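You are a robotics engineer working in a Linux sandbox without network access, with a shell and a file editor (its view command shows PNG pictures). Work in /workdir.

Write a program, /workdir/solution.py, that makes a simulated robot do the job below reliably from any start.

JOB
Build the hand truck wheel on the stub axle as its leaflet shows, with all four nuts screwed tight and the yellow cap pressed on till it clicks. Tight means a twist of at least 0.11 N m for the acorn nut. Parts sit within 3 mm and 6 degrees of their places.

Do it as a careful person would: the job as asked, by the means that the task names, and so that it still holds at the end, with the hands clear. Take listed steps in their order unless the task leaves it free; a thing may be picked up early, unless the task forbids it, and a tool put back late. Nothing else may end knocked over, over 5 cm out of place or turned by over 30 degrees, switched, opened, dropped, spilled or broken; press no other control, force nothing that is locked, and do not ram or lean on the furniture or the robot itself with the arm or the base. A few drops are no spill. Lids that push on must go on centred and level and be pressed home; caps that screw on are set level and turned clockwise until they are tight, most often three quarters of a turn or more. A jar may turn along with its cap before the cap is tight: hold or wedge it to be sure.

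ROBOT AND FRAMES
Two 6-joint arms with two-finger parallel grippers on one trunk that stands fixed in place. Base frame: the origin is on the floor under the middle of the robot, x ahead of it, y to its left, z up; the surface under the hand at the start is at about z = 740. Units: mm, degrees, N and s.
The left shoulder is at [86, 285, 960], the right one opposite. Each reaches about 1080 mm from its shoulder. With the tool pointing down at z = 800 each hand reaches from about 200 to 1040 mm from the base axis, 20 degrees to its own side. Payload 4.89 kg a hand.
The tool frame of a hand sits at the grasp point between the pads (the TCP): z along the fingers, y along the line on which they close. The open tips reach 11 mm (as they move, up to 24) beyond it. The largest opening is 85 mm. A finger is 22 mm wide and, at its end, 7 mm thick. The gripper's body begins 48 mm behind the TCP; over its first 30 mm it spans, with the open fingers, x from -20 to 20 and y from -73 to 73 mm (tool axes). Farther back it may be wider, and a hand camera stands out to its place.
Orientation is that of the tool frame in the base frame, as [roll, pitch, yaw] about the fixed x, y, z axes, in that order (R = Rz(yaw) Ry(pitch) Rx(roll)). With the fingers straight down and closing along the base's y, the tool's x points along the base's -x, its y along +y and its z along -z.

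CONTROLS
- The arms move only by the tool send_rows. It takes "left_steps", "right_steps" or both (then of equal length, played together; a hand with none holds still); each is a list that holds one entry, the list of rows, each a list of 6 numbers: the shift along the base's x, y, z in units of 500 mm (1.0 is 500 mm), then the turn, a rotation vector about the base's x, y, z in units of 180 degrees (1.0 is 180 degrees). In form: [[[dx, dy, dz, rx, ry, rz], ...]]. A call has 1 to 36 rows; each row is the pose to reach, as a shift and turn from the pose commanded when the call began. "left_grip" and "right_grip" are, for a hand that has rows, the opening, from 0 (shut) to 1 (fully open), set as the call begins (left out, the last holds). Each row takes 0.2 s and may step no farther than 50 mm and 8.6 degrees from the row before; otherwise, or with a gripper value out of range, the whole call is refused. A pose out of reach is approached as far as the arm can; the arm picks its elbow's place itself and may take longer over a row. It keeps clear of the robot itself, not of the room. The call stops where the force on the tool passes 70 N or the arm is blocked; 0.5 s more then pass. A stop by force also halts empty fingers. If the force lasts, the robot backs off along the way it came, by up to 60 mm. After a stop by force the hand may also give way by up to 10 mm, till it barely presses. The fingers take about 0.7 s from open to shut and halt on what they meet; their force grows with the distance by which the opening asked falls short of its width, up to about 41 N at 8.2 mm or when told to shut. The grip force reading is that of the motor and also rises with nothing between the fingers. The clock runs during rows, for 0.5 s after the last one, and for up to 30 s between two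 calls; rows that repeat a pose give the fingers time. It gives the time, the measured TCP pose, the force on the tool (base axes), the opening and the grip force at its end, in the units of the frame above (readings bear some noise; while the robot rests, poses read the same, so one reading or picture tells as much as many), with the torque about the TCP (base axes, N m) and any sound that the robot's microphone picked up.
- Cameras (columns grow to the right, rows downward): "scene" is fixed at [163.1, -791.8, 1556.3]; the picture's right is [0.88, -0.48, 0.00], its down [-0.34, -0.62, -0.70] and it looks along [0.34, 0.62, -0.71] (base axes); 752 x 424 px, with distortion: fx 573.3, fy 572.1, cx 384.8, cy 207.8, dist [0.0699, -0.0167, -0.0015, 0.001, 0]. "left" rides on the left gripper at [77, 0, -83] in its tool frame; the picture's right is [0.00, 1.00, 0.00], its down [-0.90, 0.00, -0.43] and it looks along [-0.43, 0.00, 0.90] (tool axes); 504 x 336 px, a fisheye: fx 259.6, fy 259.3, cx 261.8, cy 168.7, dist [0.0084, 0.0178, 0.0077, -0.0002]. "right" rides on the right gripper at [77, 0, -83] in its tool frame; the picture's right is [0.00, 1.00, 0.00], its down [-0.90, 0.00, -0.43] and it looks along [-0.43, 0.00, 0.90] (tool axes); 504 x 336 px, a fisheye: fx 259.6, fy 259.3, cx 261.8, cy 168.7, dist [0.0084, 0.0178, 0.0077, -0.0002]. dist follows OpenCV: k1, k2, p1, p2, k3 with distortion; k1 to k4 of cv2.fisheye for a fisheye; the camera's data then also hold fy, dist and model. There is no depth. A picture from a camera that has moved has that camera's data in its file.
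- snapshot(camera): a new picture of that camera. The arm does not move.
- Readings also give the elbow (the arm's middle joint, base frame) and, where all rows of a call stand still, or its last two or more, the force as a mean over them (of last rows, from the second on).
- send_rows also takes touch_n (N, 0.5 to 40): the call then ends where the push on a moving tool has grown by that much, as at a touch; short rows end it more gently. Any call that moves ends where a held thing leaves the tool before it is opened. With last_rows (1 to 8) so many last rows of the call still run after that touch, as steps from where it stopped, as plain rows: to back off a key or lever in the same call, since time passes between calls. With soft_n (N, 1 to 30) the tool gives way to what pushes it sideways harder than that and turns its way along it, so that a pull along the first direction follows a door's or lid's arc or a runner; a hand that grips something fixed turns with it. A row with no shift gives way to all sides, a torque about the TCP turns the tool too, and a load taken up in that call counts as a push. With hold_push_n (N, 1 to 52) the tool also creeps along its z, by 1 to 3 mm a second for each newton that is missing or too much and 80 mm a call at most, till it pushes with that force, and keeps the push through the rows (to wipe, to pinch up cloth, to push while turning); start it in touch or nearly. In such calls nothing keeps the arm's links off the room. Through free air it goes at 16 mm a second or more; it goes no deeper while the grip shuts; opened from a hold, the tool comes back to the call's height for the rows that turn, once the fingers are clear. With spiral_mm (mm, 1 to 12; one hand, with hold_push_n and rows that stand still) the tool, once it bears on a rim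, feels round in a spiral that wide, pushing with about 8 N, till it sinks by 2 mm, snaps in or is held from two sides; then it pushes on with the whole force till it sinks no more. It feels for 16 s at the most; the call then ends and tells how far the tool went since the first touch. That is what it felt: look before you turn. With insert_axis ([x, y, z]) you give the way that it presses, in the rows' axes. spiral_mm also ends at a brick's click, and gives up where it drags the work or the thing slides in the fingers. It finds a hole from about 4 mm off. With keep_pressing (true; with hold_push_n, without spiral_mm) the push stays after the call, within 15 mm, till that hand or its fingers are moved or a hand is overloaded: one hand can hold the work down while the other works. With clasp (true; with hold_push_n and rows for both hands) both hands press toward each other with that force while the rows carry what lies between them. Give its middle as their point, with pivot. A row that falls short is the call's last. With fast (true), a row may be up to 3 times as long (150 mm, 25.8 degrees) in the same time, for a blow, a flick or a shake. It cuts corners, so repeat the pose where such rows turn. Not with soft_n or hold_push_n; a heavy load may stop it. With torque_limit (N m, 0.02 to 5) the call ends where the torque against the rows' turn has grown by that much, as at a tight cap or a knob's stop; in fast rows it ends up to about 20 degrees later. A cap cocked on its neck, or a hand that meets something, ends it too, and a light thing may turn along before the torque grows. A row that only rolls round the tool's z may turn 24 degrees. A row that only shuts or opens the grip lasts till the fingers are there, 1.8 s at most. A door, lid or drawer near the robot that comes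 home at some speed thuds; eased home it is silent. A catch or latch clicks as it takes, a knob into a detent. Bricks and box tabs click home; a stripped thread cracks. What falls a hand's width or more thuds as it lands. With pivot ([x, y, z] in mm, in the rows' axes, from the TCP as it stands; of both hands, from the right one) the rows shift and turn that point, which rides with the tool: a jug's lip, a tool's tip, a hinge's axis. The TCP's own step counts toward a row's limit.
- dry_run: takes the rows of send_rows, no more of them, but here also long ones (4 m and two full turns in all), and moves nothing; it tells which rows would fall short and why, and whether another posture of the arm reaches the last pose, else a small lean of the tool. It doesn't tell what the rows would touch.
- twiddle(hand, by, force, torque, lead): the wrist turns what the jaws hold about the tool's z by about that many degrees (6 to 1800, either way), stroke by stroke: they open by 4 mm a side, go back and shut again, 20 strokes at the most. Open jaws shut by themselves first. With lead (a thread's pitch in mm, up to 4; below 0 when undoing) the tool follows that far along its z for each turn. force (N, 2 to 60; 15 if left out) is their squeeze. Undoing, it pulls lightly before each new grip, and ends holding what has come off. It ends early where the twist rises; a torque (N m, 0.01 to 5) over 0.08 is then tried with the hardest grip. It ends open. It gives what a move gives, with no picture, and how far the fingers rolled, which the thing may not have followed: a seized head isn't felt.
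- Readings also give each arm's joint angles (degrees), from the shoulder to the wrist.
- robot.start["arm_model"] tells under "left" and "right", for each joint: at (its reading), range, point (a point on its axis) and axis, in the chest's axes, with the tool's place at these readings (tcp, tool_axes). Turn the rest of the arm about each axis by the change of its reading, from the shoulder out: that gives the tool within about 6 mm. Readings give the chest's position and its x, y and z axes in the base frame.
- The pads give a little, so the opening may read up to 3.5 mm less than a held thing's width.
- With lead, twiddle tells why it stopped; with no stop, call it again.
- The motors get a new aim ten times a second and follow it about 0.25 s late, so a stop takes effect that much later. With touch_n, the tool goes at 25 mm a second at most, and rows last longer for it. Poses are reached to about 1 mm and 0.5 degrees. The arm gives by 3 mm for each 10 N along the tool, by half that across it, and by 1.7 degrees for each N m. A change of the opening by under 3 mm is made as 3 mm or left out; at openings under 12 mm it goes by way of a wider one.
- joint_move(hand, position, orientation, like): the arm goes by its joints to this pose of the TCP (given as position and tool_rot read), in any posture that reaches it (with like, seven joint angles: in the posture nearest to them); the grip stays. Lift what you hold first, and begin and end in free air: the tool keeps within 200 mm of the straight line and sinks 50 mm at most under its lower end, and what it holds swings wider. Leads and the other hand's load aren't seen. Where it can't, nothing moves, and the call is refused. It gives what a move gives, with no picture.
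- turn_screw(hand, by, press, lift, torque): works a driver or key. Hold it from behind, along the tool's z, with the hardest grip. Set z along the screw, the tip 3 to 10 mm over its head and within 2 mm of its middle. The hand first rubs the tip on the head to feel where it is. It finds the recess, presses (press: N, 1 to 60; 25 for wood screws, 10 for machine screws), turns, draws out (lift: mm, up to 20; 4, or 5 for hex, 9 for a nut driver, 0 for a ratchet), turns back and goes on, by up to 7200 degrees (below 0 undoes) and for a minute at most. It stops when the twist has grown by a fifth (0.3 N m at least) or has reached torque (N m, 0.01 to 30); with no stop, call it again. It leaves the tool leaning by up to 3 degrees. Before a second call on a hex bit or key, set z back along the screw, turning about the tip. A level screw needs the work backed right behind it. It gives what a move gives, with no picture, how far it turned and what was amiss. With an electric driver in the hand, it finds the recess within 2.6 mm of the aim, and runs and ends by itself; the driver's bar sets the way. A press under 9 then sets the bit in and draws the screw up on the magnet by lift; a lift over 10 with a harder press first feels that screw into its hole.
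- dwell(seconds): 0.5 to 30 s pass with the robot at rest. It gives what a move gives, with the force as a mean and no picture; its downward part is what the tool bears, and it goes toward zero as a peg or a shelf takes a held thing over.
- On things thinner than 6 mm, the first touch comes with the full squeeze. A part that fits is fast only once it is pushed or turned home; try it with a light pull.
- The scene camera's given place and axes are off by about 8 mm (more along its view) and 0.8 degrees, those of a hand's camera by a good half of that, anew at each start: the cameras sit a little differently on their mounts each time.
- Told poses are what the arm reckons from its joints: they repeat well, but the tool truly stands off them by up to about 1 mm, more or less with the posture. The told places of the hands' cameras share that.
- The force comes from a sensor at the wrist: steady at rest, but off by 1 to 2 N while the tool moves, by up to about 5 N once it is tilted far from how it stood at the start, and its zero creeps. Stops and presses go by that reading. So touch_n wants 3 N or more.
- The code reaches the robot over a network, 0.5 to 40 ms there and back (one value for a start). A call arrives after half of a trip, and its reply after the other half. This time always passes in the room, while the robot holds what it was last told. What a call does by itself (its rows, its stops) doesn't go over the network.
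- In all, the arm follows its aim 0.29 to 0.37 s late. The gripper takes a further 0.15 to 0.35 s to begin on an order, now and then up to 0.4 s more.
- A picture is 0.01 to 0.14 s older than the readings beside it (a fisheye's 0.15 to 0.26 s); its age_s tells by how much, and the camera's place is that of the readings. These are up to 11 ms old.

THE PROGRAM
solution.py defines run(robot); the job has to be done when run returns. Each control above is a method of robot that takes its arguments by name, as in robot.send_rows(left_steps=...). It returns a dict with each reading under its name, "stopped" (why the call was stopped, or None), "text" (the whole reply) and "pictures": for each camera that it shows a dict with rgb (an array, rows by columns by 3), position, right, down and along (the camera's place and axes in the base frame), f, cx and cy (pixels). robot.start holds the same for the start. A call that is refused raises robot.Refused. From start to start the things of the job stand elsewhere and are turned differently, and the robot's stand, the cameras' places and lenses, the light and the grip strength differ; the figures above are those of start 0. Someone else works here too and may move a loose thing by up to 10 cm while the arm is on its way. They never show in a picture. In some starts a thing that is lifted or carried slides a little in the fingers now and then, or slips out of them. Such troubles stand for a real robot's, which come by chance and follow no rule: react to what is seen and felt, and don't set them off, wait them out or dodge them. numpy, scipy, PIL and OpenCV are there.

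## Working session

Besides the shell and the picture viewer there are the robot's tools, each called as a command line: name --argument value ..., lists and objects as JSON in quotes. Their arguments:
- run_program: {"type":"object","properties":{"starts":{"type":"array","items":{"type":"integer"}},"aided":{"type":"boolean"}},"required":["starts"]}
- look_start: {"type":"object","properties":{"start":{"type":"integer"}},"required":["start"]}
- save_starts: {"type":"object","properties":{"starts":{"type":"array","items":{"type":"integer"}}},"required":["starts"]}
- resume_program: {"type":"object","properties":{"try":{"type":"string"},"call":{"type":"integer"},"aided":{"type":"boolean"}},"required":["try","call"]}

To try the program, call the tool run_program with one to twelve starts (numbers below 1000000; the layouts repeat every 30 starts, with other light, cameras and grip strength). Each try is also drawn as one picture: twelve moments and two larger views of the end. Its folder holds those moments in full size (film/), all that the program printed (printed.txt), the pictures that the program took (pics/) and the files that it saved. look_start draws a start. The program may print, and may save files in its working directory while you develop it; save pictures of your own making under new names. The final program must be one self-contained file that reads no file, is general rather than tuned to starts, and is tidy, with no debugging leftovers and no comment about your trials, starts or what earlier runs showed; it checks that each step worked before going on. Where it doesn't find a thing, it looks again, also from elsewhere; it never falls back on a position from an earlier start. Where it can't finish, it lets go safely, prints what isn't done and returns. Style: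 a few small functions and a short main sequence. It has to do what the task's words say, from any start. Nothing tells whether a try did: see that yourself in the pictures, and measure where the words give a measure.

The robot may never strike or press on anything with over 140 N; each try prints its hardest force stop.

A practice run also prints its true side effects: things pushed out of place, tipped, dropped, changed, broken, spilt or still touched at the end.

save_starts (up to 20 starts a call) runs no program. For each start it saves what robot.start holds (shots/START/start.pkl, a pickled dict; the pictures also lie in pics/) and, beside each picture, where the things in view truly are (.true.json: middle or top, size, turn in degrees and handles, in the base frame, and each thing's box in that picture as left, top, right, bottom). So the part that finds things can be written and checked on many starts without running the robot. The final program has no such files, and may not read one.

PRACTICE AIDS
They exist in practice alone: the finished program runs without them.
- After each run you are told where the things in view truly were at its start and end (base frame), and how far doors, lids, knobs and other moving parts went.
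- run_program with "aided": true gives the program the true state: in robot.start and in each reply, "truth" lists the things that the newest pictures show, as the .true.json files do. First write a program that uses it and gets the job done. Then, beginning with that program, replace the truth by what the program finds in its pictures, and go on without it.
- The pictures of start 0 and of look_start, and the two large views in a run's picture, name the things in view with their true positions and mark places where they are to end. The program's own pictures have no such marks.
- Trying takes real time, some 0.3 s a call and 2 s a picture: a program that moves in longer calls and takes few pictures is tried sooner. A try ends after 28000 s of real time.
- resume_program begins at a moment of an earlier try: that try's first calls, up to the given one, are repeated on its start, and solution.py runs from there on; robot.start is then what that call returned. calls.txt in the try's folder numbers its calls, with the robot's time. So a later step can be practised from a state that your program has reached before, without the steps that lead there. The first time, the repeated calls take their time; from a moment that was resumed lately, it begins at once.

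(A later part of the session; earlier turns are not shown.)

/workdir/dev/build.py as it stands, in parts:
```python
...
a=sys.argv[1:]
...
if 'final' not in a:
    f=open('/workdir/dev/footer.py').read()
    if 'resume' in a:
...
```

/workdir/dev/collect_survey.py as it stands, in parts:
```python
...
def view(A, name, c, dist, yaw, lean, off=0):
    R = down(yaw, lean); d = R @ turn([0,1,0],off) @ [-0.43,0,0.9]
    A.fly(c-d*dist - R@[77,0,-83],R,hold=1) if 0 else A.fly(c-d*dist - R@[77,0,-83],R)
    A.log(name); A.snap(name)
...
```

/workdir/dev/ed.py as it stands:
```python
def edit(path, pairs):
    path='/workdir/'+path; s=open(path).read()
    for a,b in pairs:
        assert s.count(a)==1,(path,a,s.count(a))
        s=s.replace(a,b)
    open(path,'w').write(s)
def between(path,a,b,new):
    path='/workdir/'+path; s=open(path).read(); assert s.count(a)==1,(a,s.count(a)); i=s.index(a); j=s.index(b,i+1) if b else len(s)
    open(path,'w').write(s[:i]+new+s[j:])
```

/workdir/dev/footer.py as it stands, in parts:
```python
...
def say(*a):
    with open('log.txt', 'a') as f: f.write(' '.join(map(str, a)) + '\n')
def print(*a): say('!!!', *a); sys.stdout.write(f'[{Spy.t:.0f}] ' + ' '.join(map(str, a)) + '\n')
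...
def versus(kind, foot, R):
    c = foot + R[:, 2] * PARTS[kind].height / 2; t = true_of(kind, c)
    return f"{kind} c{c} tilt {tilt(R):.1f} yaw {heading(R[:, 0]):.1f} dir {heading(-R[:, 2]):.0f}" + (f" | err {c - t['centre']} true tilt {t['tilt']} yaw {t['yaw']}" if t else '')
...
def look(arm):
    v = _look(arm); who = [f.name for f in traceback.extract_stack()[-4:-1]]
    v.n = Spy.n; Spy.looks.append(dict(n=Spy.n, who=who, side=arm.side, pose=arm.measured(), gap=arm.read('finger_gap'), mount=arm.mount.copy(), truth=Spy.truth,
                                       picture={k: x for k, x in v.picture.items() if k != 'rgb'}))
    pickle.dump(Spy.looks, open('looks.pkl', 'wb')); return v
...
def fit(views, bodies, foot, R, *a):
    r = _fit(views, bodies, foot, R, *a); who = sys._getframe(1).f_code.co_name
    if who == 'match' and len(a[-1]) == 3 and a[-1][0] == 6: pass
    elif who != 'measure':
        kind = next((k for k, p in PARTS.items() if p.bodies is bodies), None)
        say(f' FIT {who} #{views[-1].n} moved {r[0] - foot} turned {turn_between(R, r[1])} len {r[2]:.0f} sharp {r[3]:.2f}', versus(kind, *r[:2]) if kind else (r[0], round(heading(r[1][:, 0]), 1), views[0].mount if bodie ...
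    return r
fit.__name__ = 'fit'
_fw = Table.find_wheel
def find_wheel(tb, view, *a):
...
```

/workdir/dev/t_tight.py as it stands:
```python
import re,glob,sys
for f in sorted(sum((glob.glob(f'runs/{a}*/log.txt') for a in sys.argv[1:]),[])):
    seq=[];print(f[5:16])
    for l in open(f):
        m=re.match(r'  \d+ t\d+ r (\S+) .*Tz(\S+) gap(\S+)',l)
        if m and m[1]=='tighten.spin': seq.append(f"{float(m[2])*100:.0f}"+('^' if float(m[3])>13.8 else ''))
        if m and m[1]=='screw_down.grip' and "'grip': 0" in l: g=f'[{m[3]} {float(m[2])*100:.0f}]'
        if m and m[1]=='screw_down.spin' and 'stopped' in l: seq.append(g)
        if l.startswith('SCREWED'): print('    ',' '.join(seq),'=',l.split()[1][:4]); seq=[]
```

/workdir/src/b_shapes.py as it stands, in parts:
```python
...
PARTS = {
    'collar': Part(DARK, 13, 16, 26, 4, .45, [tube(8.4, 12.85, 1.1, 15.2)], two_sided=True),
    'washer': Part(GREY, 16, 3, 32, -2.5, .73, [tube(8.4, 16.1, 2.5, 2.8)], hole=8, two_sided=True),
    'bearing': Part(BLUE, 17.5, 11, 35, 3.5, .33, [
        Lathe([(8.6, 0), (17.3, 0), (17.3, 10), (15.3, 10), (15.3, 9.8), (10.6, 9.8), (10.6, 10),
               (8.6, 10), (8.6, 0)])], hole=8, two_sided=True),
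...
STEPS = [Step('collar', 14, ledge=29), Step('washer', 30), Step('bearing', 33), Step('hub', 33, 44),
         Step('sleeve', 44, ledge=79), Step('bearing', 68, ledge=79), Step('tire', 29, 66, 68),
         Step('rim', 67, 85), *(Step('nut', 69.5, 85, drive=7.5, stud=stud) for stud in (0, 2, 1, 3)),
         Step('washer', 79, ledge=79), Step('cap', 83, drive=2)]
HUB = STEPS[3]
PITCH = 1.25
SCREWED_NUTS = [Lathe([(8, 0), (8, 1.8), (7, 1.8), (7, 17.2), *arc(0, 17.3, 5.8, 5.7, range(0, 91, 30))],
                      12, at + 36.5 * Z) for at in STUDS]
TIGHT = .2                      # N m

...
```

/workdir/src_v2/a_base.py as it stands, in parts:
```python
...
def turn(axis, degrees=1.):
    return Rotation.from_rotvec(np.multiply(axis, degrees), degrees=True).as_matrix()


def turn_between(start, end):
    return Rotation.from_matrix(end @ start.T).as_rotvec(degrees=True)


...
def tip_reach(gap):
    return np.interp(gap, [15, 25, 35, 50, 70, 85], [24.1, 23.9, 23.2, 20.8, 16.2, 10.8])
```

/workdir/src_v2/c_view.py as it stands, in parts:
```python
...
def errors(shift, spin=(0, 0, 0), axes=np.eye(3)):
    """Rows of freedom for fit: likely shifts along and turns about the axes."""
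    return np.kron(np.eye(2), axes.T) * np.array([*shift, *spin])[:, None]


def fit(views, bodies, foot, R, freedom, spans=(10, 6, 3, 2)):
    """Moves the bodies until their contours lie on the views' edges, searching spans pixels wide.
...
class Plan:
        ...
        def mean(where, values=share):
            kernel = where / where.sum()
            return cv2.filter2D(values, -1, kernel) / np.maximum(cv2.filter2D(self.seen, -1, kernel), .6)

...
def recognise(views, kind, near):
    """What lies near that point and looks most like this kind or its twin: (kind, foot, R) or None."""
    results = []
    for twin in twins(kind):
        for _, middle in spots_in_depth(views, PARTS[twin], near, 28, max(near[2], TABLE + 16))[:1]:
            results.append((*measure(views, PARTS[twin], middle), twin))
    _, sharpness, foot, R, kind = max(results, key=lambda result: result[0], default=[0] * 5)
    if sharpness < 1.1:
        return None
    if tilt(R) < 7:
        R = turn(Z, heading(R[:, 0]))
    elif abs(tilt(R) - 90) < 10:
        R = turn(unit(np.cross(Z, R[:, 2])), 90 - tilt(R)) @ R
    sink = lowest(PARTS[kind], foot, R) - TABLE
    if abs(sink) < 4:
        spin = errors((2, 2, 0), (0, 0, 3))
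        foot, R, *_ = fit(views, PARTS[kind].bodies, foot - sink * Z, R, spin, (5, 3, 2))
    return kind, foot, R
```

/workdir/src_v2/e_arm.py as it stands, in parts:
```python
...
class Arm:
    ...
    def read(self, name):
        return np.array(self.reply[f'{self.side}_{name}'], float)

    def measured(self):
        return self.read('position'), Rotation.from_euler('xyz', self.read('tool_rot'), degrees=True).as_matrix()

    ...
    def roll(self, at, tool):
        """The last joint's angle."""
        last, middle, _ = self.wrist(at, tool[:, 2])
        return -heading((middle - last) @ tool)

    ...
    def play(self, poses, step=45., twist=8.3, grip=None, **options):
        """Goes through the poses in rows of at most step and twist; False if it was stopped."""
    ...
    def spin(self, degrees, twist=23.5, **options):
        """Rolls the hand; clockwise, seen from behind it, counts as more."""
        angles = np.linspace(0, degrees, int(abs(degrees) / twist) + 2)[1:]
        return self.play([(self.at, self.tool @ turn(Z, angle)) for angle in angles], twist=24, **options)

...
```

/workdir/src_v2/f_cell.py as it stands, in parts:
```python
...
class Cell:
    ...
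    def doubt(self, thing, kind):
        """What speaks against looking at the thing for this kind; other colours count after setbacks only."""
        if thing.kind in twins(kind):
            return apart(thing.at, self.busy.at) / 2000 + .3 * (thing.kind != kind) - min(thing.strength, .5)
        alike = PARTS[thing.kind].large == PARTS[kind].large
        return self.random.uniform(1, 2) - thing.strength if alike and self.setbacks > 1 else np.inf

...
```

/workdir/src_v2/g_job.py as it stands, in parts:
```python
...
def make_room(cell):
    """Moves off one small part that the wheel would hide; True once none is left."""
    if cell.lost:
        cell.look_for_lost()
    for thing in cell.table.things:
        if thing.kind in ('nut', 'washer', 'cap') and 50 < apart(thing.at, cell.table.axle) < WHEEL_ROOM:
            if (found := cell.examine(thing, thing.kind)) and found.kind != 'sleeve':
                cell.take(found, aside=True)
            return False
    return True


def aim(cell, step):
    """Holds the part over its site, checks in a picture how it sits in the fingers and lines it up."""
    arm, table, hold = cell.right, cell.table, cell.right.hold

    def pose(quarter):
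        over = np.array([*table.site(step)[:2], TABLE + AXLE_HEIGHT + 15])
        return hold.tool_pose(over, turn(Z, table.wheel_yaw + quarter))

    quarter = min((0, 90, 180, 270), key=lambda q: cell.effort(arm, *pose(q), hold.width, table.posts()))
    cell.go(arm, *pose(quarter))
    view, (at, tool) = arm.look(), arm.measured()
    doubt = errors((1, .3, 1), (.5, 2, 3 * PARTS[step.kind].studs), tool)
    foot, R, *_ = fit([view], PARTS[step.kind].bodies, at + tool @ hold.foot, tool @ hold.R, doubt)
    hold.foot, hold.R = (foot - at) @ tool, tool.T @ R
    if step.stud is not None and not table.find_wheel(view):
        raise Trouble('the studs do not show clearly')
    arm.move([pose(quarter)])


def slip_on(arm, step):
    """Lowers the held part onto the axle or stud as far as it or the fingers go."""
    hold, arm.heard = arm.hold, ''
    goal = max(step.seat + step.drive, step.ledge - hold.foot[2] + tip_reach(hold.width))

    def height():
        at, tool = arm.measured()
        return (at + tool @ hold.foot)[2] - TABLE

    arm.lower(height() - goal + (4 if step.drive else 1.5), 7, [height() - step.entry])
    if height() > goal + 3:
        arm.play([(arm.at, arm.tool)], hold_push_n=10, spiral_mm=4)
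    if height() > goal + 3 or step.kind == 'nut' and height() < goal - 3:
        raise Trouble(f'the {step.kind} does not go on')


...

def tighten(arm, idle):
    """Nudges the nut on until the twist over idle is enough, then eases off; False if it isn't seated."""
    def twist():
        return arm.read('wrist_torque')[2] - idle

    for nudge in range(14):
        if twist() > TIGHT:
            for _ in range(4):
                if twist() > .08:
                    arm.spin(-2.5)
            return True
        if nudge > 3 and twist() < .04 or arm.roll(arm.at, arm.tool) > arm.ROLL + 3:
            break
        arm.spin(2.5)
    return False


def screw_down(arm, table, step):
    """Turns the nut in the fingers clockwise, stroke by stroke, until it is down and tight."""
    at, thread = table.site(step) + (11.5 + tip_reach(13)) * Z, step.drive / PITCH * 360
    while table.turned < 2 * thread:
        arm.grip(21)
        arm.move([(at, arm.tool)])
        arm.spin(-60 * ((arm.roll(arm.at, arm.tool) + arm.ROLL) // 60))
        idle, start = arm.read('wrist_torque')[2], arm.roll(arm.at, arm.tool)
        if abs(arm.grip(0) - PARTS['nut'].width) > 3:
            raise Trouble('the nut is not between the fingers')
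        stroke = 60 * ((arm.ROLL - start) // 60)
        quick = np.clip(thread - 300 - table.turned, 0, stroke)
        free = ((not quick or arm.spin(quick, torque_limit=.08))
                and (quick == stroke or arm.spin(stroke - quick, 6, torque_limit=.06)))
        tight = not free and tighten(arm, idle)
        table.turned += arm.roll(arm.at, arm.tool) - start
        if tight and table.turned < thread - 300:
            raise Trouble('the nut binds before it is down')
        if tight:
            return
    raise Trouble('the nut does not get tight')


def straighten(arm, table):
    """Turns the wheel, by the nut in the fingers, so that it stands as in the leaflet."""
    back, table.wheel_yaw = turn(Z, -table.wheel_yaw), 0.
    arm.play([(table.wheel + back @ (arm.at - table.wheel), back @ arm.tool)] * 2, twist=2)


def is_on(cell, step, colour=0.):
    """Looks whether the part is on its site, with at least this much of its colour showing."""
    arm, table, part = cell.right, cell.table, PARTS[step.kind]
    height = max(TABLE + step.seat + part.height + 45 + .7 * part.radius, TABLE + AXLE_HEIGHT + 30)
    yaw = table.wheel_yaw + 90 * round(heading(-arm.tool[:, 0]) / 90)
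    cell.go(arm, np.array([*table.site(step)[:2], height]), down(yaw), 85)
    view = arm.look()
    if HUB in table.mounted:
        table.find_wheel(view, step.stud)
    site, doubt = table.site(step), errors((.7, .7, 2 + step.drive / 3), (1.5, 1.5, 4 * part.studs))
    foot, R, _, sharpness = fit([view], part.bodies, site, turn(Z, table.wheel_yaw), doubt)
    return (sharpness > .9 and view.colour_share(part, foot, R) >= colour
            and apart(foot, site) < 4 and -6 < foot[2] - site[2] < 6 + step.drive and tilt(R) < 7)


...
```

```bash
cd /workdir; python3 - <<'E'
import sys; sys.path.insert(0,'dev')
from ed import *
edit('src/c_view.py',[("max(results, key=lambda result: result[0], default=[0] * 5)","max(results, key=lambda result: result[0] * result[1], default=[0] * 5)"),
 ("if abs(sink) < 4:","if abs(sink) < 6:")])
edit('src/f_cell.py',[("min(thing.strength, .5)","min(thing.strength, .75)")])
edit('src/b_shapes.py',[("TIGHT = .2                      # N m","TIGHT, AMPLE = .135, .17        # the least twist that counts for a nut and the one aimed at, N m")])
edit('src/g_job.py',[("    for thing in cell.table.things:\n        if thing.kind in ('nut'","    for thing in sorted(cell.table.things, key=lambda thing: -thing.strength):\n        if thing.kind in ('nut'"),
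("""    view, (at, tool) = arm.look(), arm.measured()
    doubt = errors((1, .3, 1), (.5, 2, 3 * PARTS[step.kind].studs), tool)
    foot, R, *_ = fit([view], PARTS[step.kind].bodies, at + tool @ hold.foot, tool @ hold.R, doubt)
    hold.foot, hold.R = (foot - at) @ tool, tool.T @ R
""","""    view = arm.look()
    check_seat(view, hold, *arm.measured())
"""),
("def aim(cell, step):",'''def check_seat(view, hold, at, tool):
    """Corrects the hold by a picture, for the part may have slid or tipped in the fingers."""
    part, results = PARTS[hold.kind], []
    doubt = errors((1, .3, 1.5), (1.5 if part.wall else .5, 2, 3 * part.studs), tool)
    for slide in range(0, min(int(part.height - part.tips), 13), 4):
        foot, R, _, sharpness = fit([view], part.bodies, at + tool @ (hold.foot + slide * Z), tool @ hold.R, doubt)
        results.append((sharpness - slide / 80, foot, R))
    _, foot, R = max(results, key=lambda result: result[0])
    hold.foot, hold.R = (foot - at) @ tool, tool.T @ R


def aim(cell, step):'''),
("""    if height() > goal + 3:
        arm.play([(arm.at, arm.tool)], hold_push_n=10, spiral_mm=4)
    if height() > goal + 3 or step.kind""","""    if height() > engaged:
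        arm.play([(arm.at, arm.tool)], hold_push_n=10, spiral_mm=4)
    if height() > engaged or step.kind"""),
("tip_reach(hold.width))\n\n    def height","tip_reach(hold.width))\n    engaged = (goal + step.entry) / 2\n\n    def height"),
])
between('src/g_job.py','def tighten','def screw_down','''def tighten(arm, idle):
    """Nudges the nut on until the twist over idle is ample or forces the fingers apart, then eases off.
    Returns the most twist that the nut has borne, as a mean over three nudges."""
    twists, means, gap = [], [0.], arm.read('finger_gap')
    while means[-1] < AMPLE and arm.read('finger_gap') < gap + 1 and arm.roll(arm.at, arm.tool) < arm.ROLL + 3:
        arm.spin(2.5)
        twists.append(arm.read('wrist_torque')[2] - idle)
        means.append(sum(twists[-3:]) / 3)
        if len(twists) > 3 and means[-1] < .04 or len(twists) > 13:
            break
    for _ in range(4):
        if arm.read('wrist_torque')[2] - idle > .06:
            arm.spin(-2.5)
    return max(means)


''')
edit('src/g_job.py',[("""    while table.turned < 2 * thread:
""","""    idle = []
    while table.turned < 2 * thread:
"""),
("""        idle, start = arm.read('wrist_torque')[2], arm.roll(arm.at, arm.tool)
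""","""        idle.append(arm.read('wrist_torque')[2])
        start = arm.roll(arm.at, arm.tool)
"""),
("tight = not free and tighten(arm, idle)","tight = not free and tighten(arm, np.mean(idle[-5:])) > TIGHT"),
("back, table.wheel_yaw = turn(Z, -table.wheel_yaw), 0.","back, table.wheel_yaw = turn(Z, SPRING_BACK - table.wheel_yaw), 0."),
])
edit('src/b_shapes.py',[("PITCH = 1.25\n","PITCH = 1.25\nSPRING_BACK = 2                 # how far the wheel turns clockwise as a nut is tightened and let go\n")])
edit('dev/footer.py',[("who = sys._getframe(1).f_code.co_name\n    if who == 'match'","who = sys._getframe(1).f_code.co_name\n    if who == 'check_seat': return r\n    if who == 'match'"),
("_fw = Table","""_cs = check_seat
def check_seat(view, hold, at, tool):
    f0, R0 = at + tool @ hold.foot, tool @ hold.R; _cs(view, hold, at, tool); f, R = at + tool @ hold.foot, tool @ hold.R
    say(f' FIT aim #{view.n} moved {f - f0} turned {turn_between(R0, R)} len 0 sharp 0', versus(hold.kind, f, R))
_tighten = tighten
def tighten(*a):
    r = _tighten(*a); say(f' TWIST {r:.3f} idle {a[1]:.3f}'); return r
_fw = Table""")])
E
python3 dev/build.py; python3 - <<'E'
exec(open('/workdir/dev/lib.py').read())
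for s in STEPS:
    p=PARTS[s.kind]; goal=max(s.seat+s.drive,s.ledge-p.tips); print(s.kind,goal,(goal+s.entry)/2)
E
```

```text
1356 lines
collar 25 61.5
washer 30.0 64.0
bearing 33.0 65.5
hub 33.0 38.5
sleeve 71 84.5
bearing 75.5 86.75
tire 36 51.0
rim 67.0 76.0
nut 77.0 81.0
nut 77.0 81.0
nut 77.0 81.0
nut 77.0 81.0
washer 81.5 89.75
cap 85 91.5
```

```bash
cd /workdir; python3 - <<'E'
import sys; sys.path.insert(0,'dev')
from ed import *
between('src/g_job.py','def tighten','def screw_down','''def tighten(arm, idle):
    """Nudges the nut on until the twist over idle is ample or forces the fingers apart, then eases off.
    True if the nut is tight."""
    twists, most, gap = [], 0., arm.read('finger_gap')
    for nudge in range(14):
        arm.spin(2.5)
        twists.append(arm.read('wrist_torque')[2] - idle)
        most, forced = max(most, sum(twists[-3:]) / 3), arm.read('finger_gap') > gap + 1
        if most > AMPLE or forced or nudge > 2 and most < .04 or arm.roll(arm.at, arm.tool) > arm.ROLL + 3:
            break
    for _ in range(4):
        if arm.read('wrist_torque')[2] - idle > .06:
            arm.spin(-2.5)
    return most > (TIGHT if forced else AMPLE)


''')
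edit('src/g_job.py',[("tighten(arm, np.mean(idle[-5:])) > TIGHT","tighten(arm, np.mean(idle[-5:]))")])
edit('src/b_shapes.py',[(".135, .17 ",".125, .17 ")])
E
python3 dev/build.py
```

```text
1356 lines
```

run_program --starts '[30,31,34,35,36,39,40,42,55,56,57,58]' --aided true

```text
start 30: the program ran to its end; ended at 970 s after 634 calls; force stops 0; side effects: none; picture: runs/021_start30/film.png
truly, at the start (base frame, mm): axle collar middle [702.0, -16.0, 748.0], turned 174.0 degrees; axle washer middle [730.0, -278.0, 755.0], turned -90.0 degrees; ball bearing middle [695.0, -86.0, 745.0], turned -16.0 degrees; wheel hub middle [365.0, -105.0, 766.0], turned 107.0 degrees; spacer sleeve middle [604.0, -504.0, 752.0], turned 86.0 degrees; ball bearing middle [875.0, -421.0, 745.0], turned 177.0 degrees; foam tire middle [651.0, 138.0, 766.0], turned -107.0 degrees; rim plate middle [433.0, -301.0, 746.0], turned 69.0 degrees; axle washer middle [730.0, -342.0, 755.0], turned -90.0 degrees; acorn nut middle [532.0, 345.0, 747.0], turned -119.0 degrees; acorn nut middle [647.0, 422.0, 747.0], turned -18.0 degrees; acorn nut middle [362.0, 109.0, 747.0], turned 2.0 degrees; acorn nut middle [773.0, 322.0, 747.0], turned -59.0 degrees; axle cap middle [595.0, -384.0, 751.0], turned -178.0 degrees; wheel leaflet middle [896.0, -114.0, 873.0], turned -88.0 degrees
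truly, at the end (base frame, mm): wheel hub middle [565.0, -99.0, 799.0], turned 93.0 degrees; ball bearing middle [565.0, -100.0, 814.0], turned -176.0 degrees; foam tire middle [564.0, -99.0, 795.0], turned -141.0 degrees; rim plate middle [565.0, -100.0, 813.0], turned 92.0 degrees; axle washer middle [565.0, -100.0, 821.0], turned -22.0 degrees; acorn nut middle [540.0, -127.0, 821.0], turned -130.0 degrees; acorn nut middle [593.0, -125.0, 821.0], turned -14.0 degrees; acorn nut middle [590.0, -71.0, 821.0], turned -14.0 degrees; acorn nut middle [537.0, -74.0, 821.0], turned -11.0 degrees; axle cap middle [565.0, -100.0, 834.0], turned -129.0 degrees
[232] the tire slipped out of the fingers
[970] The wheel is built.

start 31: the program ran to its end; ended at 1091 s after 675 calls; force stops 0; side effects: none; picture: runs/021_start31/film.png
truly, at the start (base frame, mm): axle collar middle [442.0, -138.0, 748.0], turned -161.0 degrees; axle washer middle [775.0, -225.0, 755.0], turned -89.0 degrees; ball bearing middle [735.0, -91.0, 745.0], turned 113.0 degrees; wheel hub middle [408.0, -273.0, 766.0], turned -84.0 degrees; spacer sleeve middle [536.0, -77.0, 752.0], turned 79.0 degrees; ball bearing middle [710.0, -403.0, 745.0], turned 110.0 degrees; foam tire middle [473.0, 216.0, 766.0], turned 127.0 degrees; rim plate middle [629.0, -521.0, 746.0], turned -161.0 degrees; axle washer middle [780.0, -292.0, 755.0], turned -90.0 degrees; acorn nut middle [676.0, 230.0, 747.0], turned 22.0 degrees; acorn nut middle [755.0, 62.0, 747.0], turned 119.0 degrees; acorn nut middle [704.0, 287.0, 747.0], turned 159.0 degrees; acorn nut middle [704.0, 25.0, 747.0], turned 121.0 degrees; axle cap middle [723.0, -201.0, 751.0], turned -157.0 degrees
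truly, at the end (base frame, mm): axle collar middle [615.0, -50.0, 762.0], turned -161.0 degrees; axle washer middle [616.0, -50.0, 771.0], turned -30.0 degrees; ball bearing middle [615.0, -50.0, 778.0], turned 109.0 degrees; wheel hub middle [616.0, -50.0, 799.0], turned -90.0 degrees; spacer sleeve middle [615.0, -50.0, 796.0], turned 81.0 degrees; ball bearing middle [615.0, -50.0, 814.0], turned 119.0 degrees; foam tire middle [616.0, -50.0, 795.0], turned 126.0 degrees; rim plate middle [616.0, -50.0, 813.0], turned -91.0 degrees; axle washer middle [615.0, -50.0, 821.0], turned -68.0 degrees; acorn nut middle [642.0, -77.0, 821.0], turned -137.0 degrees; acorn nut middle [589.0, -76.0, 821.0], turned -133.0 degrees; acorn nut middle [589.0, -23.0, 821.0], turned -13.0 degrees; acorn nut middle [643.0, -23.0, 821.0], turned -74.0 degrees; axle cap middle [615.0, -50.0, 834.0], turned -111.0 degrees
[1036] the fingers missed the washer
[1091] The wheel is built.

start 34: the program ran to its end; ended at 1042 s after 658 calls; force stops 0; side effects: none; picture: runs/021_start34/film.png
truly, at the start (base frame, mm): axle collar middle [725.0, -155.0, 748.0], turned -173.0 degrees; axle washer middle [780.0, -378.0, 755.0], turned -90.0 degrees; ball bearing middle [730.0, -293.0, 745.0], turned 157.0 degrees; wheel hub middle [508.0, -297.0, 766.0], turned -78.0 degrees; spacer sleeve middle [749.0, -209.0, 752.0], turned 83.0 degrees; ball bearing middle [681.0, -414.0, 745.0], turned 143.0 degrees; foam tire middle [454.0, -20.0, 766.0], turned 174.0 degrees; rim plate middle [517.0, -518.0, 746.0], turned -5.0 degrees; axle washer middle [780.0, -442.0, 755.0], turned -90.0 degrees; acorn nut middle [680.0, -95.0, 747.0], turned -126.0 degrees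; acorn nut middle [867.0, 113.0, 747.0], turned 99.0 degrees; acorn nut middle [705.0, 121.0, 747.0], turned 68.0 degrees; acorn nut middle [550.0, 135.0, 747.0], turned 38.0 degrees; axle cap middle [643.0, -327.0, 751.0], turned -140.0 degrees
truly, at the end (base frame, mm): axle collar middle [615.0, -200.0, 762.0], turned -178.0 degrees; axle washer middle [615.0, -200.0, 771.0], turned -125.0 degrees; ball bearing middle [615.0, -200.0, 778.0], turned 143.0 degrees; wheel hub middle [616.0, -200.0, 799.0], turned -96.0 degrees; spacer sleeve middle [615.0, -200.0, 796.0], turned 22.0 degrees; ball bearing middle [615.0, -200.0, 814.0], turned 144.0 degrees; foam tire middle [615.0, -199.0, 795.0], turned 122.0 degrees; rim plate middle [616.0, -200.0, 813.0], turned -7.0 degrees; axle washer middle [616.0, -200.0, 821.0], turned -90.0 degrees; acorn nut middle [646.0, -176.0, 821.0], turned -138.0 degrees; acorn nut middle [640.0, -229.0, 821.0], turned -140.0 degrees; acorn nut middle [586.0, -223.0, 821.0], turned 161.0 degrees; acorn nut middle [592.0, -170.0, 821.0], turned -141.0 degrees; axle cap middle [615.0, -200.0, 834.0], turned -149.0 degrees; filter cover middle [590.0, 710.0, 773.0], turned -90.0 degrees
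[1042] The wheel is built.

start 35: the program ran to its end; ended at 987 s after 634 calls; force stops 0; side effects: none; picture: runs/021_start35/film.png
truly, at the start (base frame, mm): axle collar middle [435.0, -79.0, 748.0], turned -43.0 degrees; axle washer middle [730.0, -278.0, 755.0], turned -90.0 degrees; ball bearing middle [735.0, -145.0, 745.0], turned -15.0 degrees; wheel hub middle [403.0, -243.0, 766.0], turned -129.0 degrees; spacer sleeve middle [528.0, -426.0, 752.0], turned -7.0 degrees; ball bearing middle [740.0, -476.0, 745.0], turned -108.0 degrees; foam tire middle [584.0, 151.0, 766.0], turned -146.0 degrees; rim plate middle [477.0, -564.0, 746.0], turned 100.0 degrees; axle washer middle [728.0, -334.0, 755.0], turned -93.0 degrees; acorn nut middle [386.0, -14.0, 747.0], turned -88.0 degrees; acorn nut middle [392.0, 325.0, 747.0], turned 159.0 degrees; acorn nut middle [647.0, 333.0, 747.0], turned -39.0 degrees; acorn nut middle [802.0, 297.0, 747.0], turned -56.0 degrees; axle cap middle [634.0, -312.0, 751.0], turned 168.0 degrees; wheel leaflet middle [895.0, -179.0, 873.0], turned -92.0 degrees
truly, at the end (base frame, mm): axle washer middle [565.0, -100.0, 821.0], turned -90.0 degrees; wheel hub middle [566.0, -100.0, 799.0], turned -89.0 degrees; ball bearing middle [565.0, -100.0, 814.0], turned -60.0 degrees; foam tire middle [565.0, -99.0, 795.0], turned 125.0 degrees; rim plate middle [565.0, -100.0, 813.0], turned -180.0 degrees; acorn nut middle [592.0, -72.0, 821.0], turned -73.0 degrees; acorn nut middle [539.0, -73.0, 821.0], turned -16.0 degrees; acorn nut middle [539.0, -127.0, 821.0], turned -148.0 degrees; acorn nut middle [593.0, -126.0, 821.0], turned -106.0 degrees; axle cap middle [565.0, -100.0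, 834.0], turned -145.0 degrees; filter cover middle [540.0, 810.0, 773.0], turned -90.0 degrees
[987] The wheel is built.

start 36: the program ran to its end; ended at 1068 s after 674 calls; force stops 0; side effects: none; picture: runs/021_start36/film.png
truly, at the start (base frame, mm): axle collar middle [738.0, -163.0, 748.0], turned 140.0 degrees; axle washer middle [780.0, -328.0, 755.0], turned -90.0 degrees; ball bearing middle [600.0, -243.0, 745.0], turned -100.0 degrees; wheel hub middle [462.0, -235.0, 766.0], turned 93.0 degrees; spacer sleeve middle [661.0, -233.0, 752.0], turned 118.0 degrees; ball bearing middle [794.0, -562.0, 745.0], turned -72.0 degrees; foam tire middle [659.0, 17.0, 766.0], turned -59.0 degrees; rim plate middle [649.0, -370.0, 746.0], turned -121.0 degrees; axle washer middle [775.0, -389.0, 755.0], turned -94.0 degrees; acorn nut middle [422.0, -71.0, 747.0], turned -148.0 degrees; acorn nut middle [853.0, 288.0, 747.0], turned -170.0 degrees; acorn nut middle [936.0, 187.0, 747.0], turned -103.0 degrees; acorn nut middle [587.0, 185.0, 747.0], turned 4.0 degrees; axle cap middle [700.0, -491.0, 751.0], turned 122.0 degrees; wheel leaflet middle [944.0, -212.0, 873.0], turned -92.0 degrees
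truly, at the end (base frame, mm): axle washer middle [615.0, -150.0, 821.0], turned -22.0 degrees; wheel hub middle [616.0, -150.0, 799.0], turned 89.0 degrees; ball bearing middle [615.0, -150.0, 814.0], turned -61.0 degrees; foam tire middle [615.0, -150.0, 795.0], turned -103.0 degrees; rim plate middle [616.0, -150.0, 813.0], turned -91.0 degrees; acorn nut middle [643.0, -124.0, 821.0], turned 167.0 degrees; acorn nut middle [589.0, -122.0, 821.0], turned -15.0 degrees; acorn nut middle [642.0, -177.0, 821.0], turned -44.0 degrees; acorn nut middle [588.0, -176.0, 821.0], turned -133.0 degrees; axle cap middle [615.0, -150.0, 834.0], turned 157.0 degrees
[812] the nut slipped out of the fingers
[1068] The wheel is built.

start 39: the program ran to its end; ended at 980 s after 649 calls; force stops 0; side effects: none; picture: runs/021_start39/film.png
truly, at the start (base frame, mm): axle collar middle [777.0, -508.0, 748.0], turned 104.0 degrees; axle washer middle [878.0, -273.0, 755.0], turned -88.0 degrees; ball bearing middle [470.0, -327.0, 745.0], turned 116.0 degrees; wheel hub middle [744.0, -304.0, 766.0], turned -121.0 degrees; spacer sleeve middle [869.0, -125.0, 752.0], turned 56.0 degrees; ball bearing middle [860.0, -445.0, 745.0], turned -12.0 degrees; foam tire middle [757.0, 198.0, 766.0], turned 171.0 degrees; rim plate middle [590.0, -547.0, 746.0], turned 143.0 degrees; axle washer middle [880.0, -342.0, 755.0], turned -90.0 degrees; acorn nut middle [564.0, 60.0, 747.0], turned 130.0 degrees; acorn nut middle [889.0, 342.0, 747.0], turned 102.0 degrees; acorn nut middle [669.0, 31.0, 747.0], turned -77.0 degrees; acorn nut middle [841.0, 381.0, 747.0], turned -11.0 degrees; axle cap middle [1015.0, -389.0, 751.0], turned 18.0 degrees
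truly, at the end (base frame, mm): wheel hub middle [716.0, -100.0, 799.0], turned -93.0 degrees; foam tire middle [714.0, -100.0, 795.0], turned 109.0 degrees; rim plate middle [715.0, -100.0, 813.0], turned 176.0 degrees; axle washer middle [715.0, -100.0, 821.0], turned -90.0 degrees; acorn nut middle [687.0, -125.0, 821.0], turned -163.0 degrees; acorn nut middle [690.0, -71.0, 821.0], turned -137.0 degrees; acorn nut middle [741.0, -128.0, 821.0], turned -16.0 degrees; axle cap middle [715.0, -100.0, 834.0], turned 19.0 degrees
[980] The wheel is built.

start 40: the program ran to its end; ended at 1006 s after 625 calls; force stops 0; side effects: none; picture: runs/021_start40/film.png
truly, at the start (base frame, mm): axle collar middle [651.0, -307.0, 748.0], turned -173.0 degrees; axle washer middle [826.0, -279.0, 755.0], turned -94.0 degrees; ball bearing middle [833.0, -71.0, 745.0], turned 38.0 degrees; wheel hub middle [523.0, -240.0, 766.0], turned 94.0 degrees; spacer sleeve middle [762.0, -151.0, 752.0], turned 159.0 degrees; ball bearing middle [752.0, -272.0, 745.0], turned -73.0 degrees; foam tire middle [516.0, 117.0, 766.0], turned -81.0 degrees; rim plate middle [496.0, -475.0, 746.0], turned 101.0 degrees; axle washer middle [830.0, -342.0, 755.0], turned -90.0 degrees; acorn nut middle [725.0, 207.0, 747.0], turned -46.0 degrees; acorn nut middle [729.0, 267.0, 747.0], turned -155.0 degrees; acorn nut middle [536.0, 276.0, 747.0], turned -63.0 degrees; acorn nut middle [696.0, 328.0, 747.0], turned 97.0 degrees; axle cap middle [951.0, -356.0, 751.0], turned 35.0 degrees
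truly, at the end (base frame, mm): axle collar middle [665.0, -100.0, 762.0], turned -173.0 degrees; axle washer middle [665.0, -100.0, 771.0], turned -91.0 degrees; ball bearing middle [665.0, -100.0, 778.0], turned -3.0 degrees; wheel hub middle [665.0, -99.0, 799.0], turned 89.0 degrees; spacer sleeve middle [665.0, -100.0, 796.0], turned 146.0 degrees; ball bearing middle [665.0, -100.0, 814.0], turned -1.0 degrees; foam tire middle [665.0, -99.0, 795.0], turned -83.0 degrees; rim plate middle [665.0, -99.0, 813.0], turned 179.0 degrees; axle washer middle [665.0, -100.0, 821.0], turned -90.0 degrees; acorn nut middle [692.0, -73.0, 821.0], turned -133.0 degrees; acorn nut middle [638.0, -126.0, 821.0], turned -11.0 degrees; acorn nut middle [639.0, -72.0, 821.0], turned -151.0 degrees; acorn nut middle [692.0, -127.0, 821.0], turned -137.0 degrees; axle cap middle [665.0, -100.0, 834.0], turned 79.0 degrees
[1006] The wheel is built.

start 42: the program ran to its end; ended at 1120 s after 701 calls; force stops 0; side effects: none; picture: runs/021_start42/film.png
truly, at the start (base frame, mm): axle collar middle [400.0, -212.0, 748.0], turned -178.0 degrees; axle washer middle [727.0, -376.0, 755.0], turned -94.0 degrees; ball bearing middle [693.0, -170.0, 745.0], turned 114.0 degrees; wheel hub middle [588.0, -401.0, 766.0], turned 141.0 degrees; spacer sleeve middle [313.0, -347.0, 752.0], turned 2.0 degrees; ball bearing middle [711.0, -622.0, 745.0], turned -139.0 degrees; foam tire middle [405.0, 41.0, 766.0], turned 125.0 degrees; rim plate middle [472.0, -612.0, 746.0], turned 10.0 degrees; axle washer middle [728.0, -447.0, 755.0], turned -84.0 degrees; acorn nut middle [329.0, 280.0, 747.0], turned -151.0 degrees; acorn nut middle [597.0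, 272.0, 747.0], turned -151.0 degrees; acorn nut middle [685.0, -29.0, 747.0], turned 36.0 degrees; acorn nut middle [768.0, 108.0, 747.0], turned 13.0 degrees; axle cap middle [439.0, -292.0, 751.0], turned -1.0 degrees; wheel leaflet middle [872.0, -266.0, 873.0], turned -88.0 degrees
truly, at the end (base frame, mm): axle collar middle [565.0, -200.0, 762.0], turned -176.0 degrees; axle washer middle [565.0, -200.0, 821.0], turned -67.0 degrees; ball bearing middle [565.0, -200.0, 778.0], turned 61.0 degrees; wheel hub middle [566.0, -200.0, 799.0], turned 90.0 degrees; spacer sleeve middle [565.0, -200.0, 796.0], turned 20.0 degrees; ball bearing middle [565.0, -200.0, 814.0], turned -124.0 degrees; foam tire middle [565.0, -200.0, 795.0], turned 79.0 degrees; rim plate middle [566.0, -201.0, 813.0], turned -1.0 degrees; axle washer middle [565.0, -200.0, 771.0], turned -89.0 degrees; acorn nut middle [593.0, -227.0, 821.0], turned 135.0 degrees; acorn nut middle [539.0, -173.0, 821.0], turned -105.0 degrees; acorn nut middle [592.0, -173.0, 821.0], turned -104.0 degrees; acorn nut middle [539.0, -227.0, 821.0], turned 166.0 degrees; axle cap middle [565.0, -200.0, 834.0], turned 22.0 degrees; filter cover middle [540.0, 710.0, 773.0], turned -90.0 degrees
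[243] the sleeve slipped out of the fingers
[622] the nut binds before it is down
[1120] The wheel is built.

start 55: the program ran to its end; ended at 1010 s after 647 calls; force stops 0; side effects: none; picture: runs/021_start55/film.png
truly, at the start (base frame, mm): axle collar middle [842.0, -342.0, 748.0], turned 77.0 degrees; axle washer middle [780.0, -178.0, 755.0], turned -90.0 degrees; ball bearing middle [706.0, -12.0, 745.0], turned 167.0 degrees; wheel hub middle [491.0, -181.0, 766.0], turned 120.0 degrees; spacer sleeve middle [656.0, -206.0, 752.0], turned -78.0 degrees; ball bearing middle [797.0, -456.0, 745.0], turned -119.0 degrees; foam tire middle [553.0, 208.0, 766.0], turned 105.0 degrees; rim plate middle [589.0, -446.0, 746.0], turned -167.0 degrees; axle washer middle [777.0, -236.0, 755.0], turned -89.0 degrees; acorn nut middle [609.0, 414.0, 747.0], turned -173.0 degrees; acorn nut middle [768.0, 278.0, 747.0], turned -24.0 degrees; acorn nut middle [785.0, 216.0, 747.0], turned -57.0 degrees; acorn nut middle [579.0, 465.0, 747.0], turned 104.0 degrees; axle cap middle [638.0, -270.0, 751.0], turned -100.0 degrees
truly, at the end (base frame, mm): axle washer middle [615.0, 1.0, 821.0], turned -23.0 degrees; wheel hub middle [615.0, 1.0, 799.0], turned 91.0 degrees; foam tire middle [615.0, 1.0, 795.0], turned 61.0 degrees; rim plate middle [615.0, 2.0, 813.0], turned -89.0 degrees; acorn nut middle [588.0, 28.0, 821.0], turned -15.0 degrees; acorn nut middle [589.0, -26.0, 821.0], turned -14.0 degrees; acorn nut middle [642.0, 28.0, 821.0], turned -14.0 degrees; acorn nut middle [642.0, -25.0, 821.0], turned -134.0 degrees; axle cap middle [615.0, 0.0, 834.0], turned -54.0 degrees
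[1010] The wheel is built.

start 56: the program ran to its end; ended at 1003 s after 628 calls; force stops 0; side effects: none; picture: runs/021_start56/film.png
truly, at the start (base frame, mm): axle collar middle [746.0, 6.0, 748.0], turned -44.0 degrees; axle washer middle [830.0, -328.0, 755.0], turned -90.0 degrees; ball bearing middle [564.0, -381.0, 745.0], turned 85.0 degrees; wheel hub middle [544.0, -209.0, 766.0], turned -161.0 degrees; spacer sleeve middle [706.0, -255.0, 752.0], turned 148.0 degrees; ball bearing middle [783.0, -480.0, 745.0], turned -105.0 degrees; foam tire middle [520.0, 78.0, 766.0], turned 165.0 degrees; rim plate middle [501.0, -511.0, 746.0], turned -24.0 degrees; axle washer middle [828.0, -397.0, 755.0], turned -85.0 degrees; acorn nut middle [892.0, 272.0, 747.0], turned -89.0 degrees; acorn nut middle [676.0, 186.0, 747.0], turned -38.0 degrees; acorn nut middle [857.0, 46.0, 747.0], turned 132.0 degrees; acorn nut middle [728.0, 187.0, 747.0], turned -79.0 degrees; axle cap middle [746.0, -578.0, 751.0], turned 97.0 degrees
truly, at the end (base frame, mm): wheel hub middle [666.0, -149.0, 799.0], turned 180.0 degrees; ball bearing middle [665.0, -150.0, 814.0], turned -91.0 degrees; foam tire middle [665.0, -149.0, 795.0], turned 119.0 degrees; rim plate middle [666.0, -150.0, 813.0], turned -1.0 degrees; axle washer middle [665.0, -150.0, 821.0], turned -84.0 degrees; acorn nut middle [692.0, -176.0, 821.0], turned -107.0 degrees; acorn nut middle [639.0, -176.0, 821.0], turned -163.0 degrees; acorn nut middle [693.0, -123.0, 821.0], turned 166.0 degrees; acorn nut middle [639.0, -122.0, 821.0], turned -13.0 degrees; axle cap middle [665.0, -150.0, 834.0], turned 97.0 degrees
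[462] the nut slipped out of the fingers
[1003] The wheel is built.

start 57: the program ran to its end; ended at 1065 s after 714 calls; force stops 0; side effects: none; picture: runs/021_start57/film.png
truly, at the start (base frame, mm): axle collar middle [801.0, -301.0, 748.0], turned -129.0 degrees; axle washer middle [730.0, -228.0, 755.0], turned -90.0 degrees; ball bearing middle [550.0, -251.0, 745.0], turned -86.0 degrees; wheel hub middle [428.0, -144.0, 766.0], turned 78.0 degrees; spacer sleeve middle [702.0, -141.0, 752.0], turned 104.0 degrees; ball bearing middle [720.0, -399.0, 745.0], turned -13.0 degrees; foam tire middle [454.0, 172.0, 766.0], turned 172.0 degrees; rim plate middle [390.0, -420.0, 746.0], turned 22.0 degrees; axle washer middle [730.0, -292.0, 755.0], turned -90.0 degrees; acorn nut middle [669.0, 459.0, 747.0], turned 62.0 degrees; acorn nut middle [507.0, 383.0, 747.0], turned -10.0 degrees; acorn nut middle [673.0, 173.0, 747.0], turned -11.0 degrees; acorn nut middle [677.0, 40.0, 747.0], turned -16.0 degrees; axle cap middle [522.0, -347.0, 751.0], turned 23.0 degrees; wheel leaflet middle [836.0, 42.0, 873.0], turned -89.0 degrees
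truly, at the end (base frame, mm): wheel hub middle [565.0, -49.0, 799.0], turned 87.0 degrees; ball bearing middle [565.0, -50.0, 814.0], turned 27.0 degrees; foam tire middle [564.0, -50.0, 795.0], turned 109.0 degrees; rim plate middle [565.0, -49.0, 813.0], turned 87.0 degrees; axle washer middle [565.0, -50.0, 821.0], turned -90.0 degrees; acorn nut middle [537.0, -74.0, 821.0], turned 105.0 degrees; acorn nut middle [540.0, -21.0, 821.0], turned -138.0 degrees; acorn nut middle [593.0, -24.0, 821.0], turned -136.0 degrees; acorn nut middle [590.0, -77.0, 821.0], turned 11.0 degrees; axle cap middle [565.0, -50.0, 834.0], turned 19.0 degrees
[201] the sleeve slipped out of the fingers
[244] the bearing slipped out of the fingers
[557] the nut slipped out of the fingers
[1065] The wheel is built.

start 58: the program ran to its end; ended at 1016 s after 675 calls; force stops 0; side effects: none; picture: runs/021_start58/film.png
truly, at the start (base frame, mm): axle collar middle [381.0, -318.0, 748.0], turned 39.0 degrees; axle washer middle [727.0, -277.0, 755.0], turned -89.0 degrees; ball bearing middle [579.0, -247.0, 745.0], turned 170.0 degrees; wheel hub middle [422.0, -198.0, 766.0], turned 20.0 degrees; spacer sleeve middle [669.0, -173.0, 752.0], turned -21.0 degrees; ball bearing middle [414.0, -394.0, 745.0], turned -74.0 degrees; foam tire middle [625.0, 128.0, 766.0], turned 96.0 degrees; rim plate middle [782.0, -498.0, 746.0], turned -127.0 degrees; axle washer middle [730.0, -342.0, 755.0], turned -90.0 degrees; acorn nut middle [317.0, 121.0, 747.0], turned -132.0 degrees; acorn nut middle [446.0, 213.0, 747.0], turned -143.0 degrees; acorn nut middle [529.0, 346.0, 747.0], turned -130.0 degrees; acorn nut middle [715.0, -135.0, 747.0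], turned 63.0 degrees; axle cap middle [676.0, -241.0, 751.0], turned 16.0 degrees; wheel leaflet middle [877.0, -54.0, 873.0], turned -86.0 degrees
truly, at the end (base frame, mm): axle collar middle [565.0, -99.0, 762.0], turned 29.0 degrees; axle washer middle [565.0, -99.0, 771.0], turned -104.0 degrees; ball bearing middle [565.0, -100.0, 778.0], turned 172.0 degrees; wheel hub middle [566.0, -99.0, 799.0], turned 0.0 degrees; spacer sleeve middle [565.0, -100.0, 796.0], turned -29.0 degrees; foam tire middle [565.0, -100.0, 795.0], turned 49.0 degrees; rim plate middle [565.0, -99.0, 813.0], turned -91.0 degrees; axle washer middle [565.0, -100.0, 821.0], turned -22.0 degrees; acorn nut middle [539.0, -72.0, 821.0], turned -76.0 degrees; acorn nut middle [539.0, -126.0, 821.0], turned -132.0 degrees; acorn nut middle [593.0, -126.0, 821.0], turned -15.0 degrees; acorn nut middle [592.0, -72.0, 821.0], turned -133.0 degrees; axle cap middle [565.0, -100.0, 834.0], turned 58.0 degrees
[1016] The wheel is built.
```

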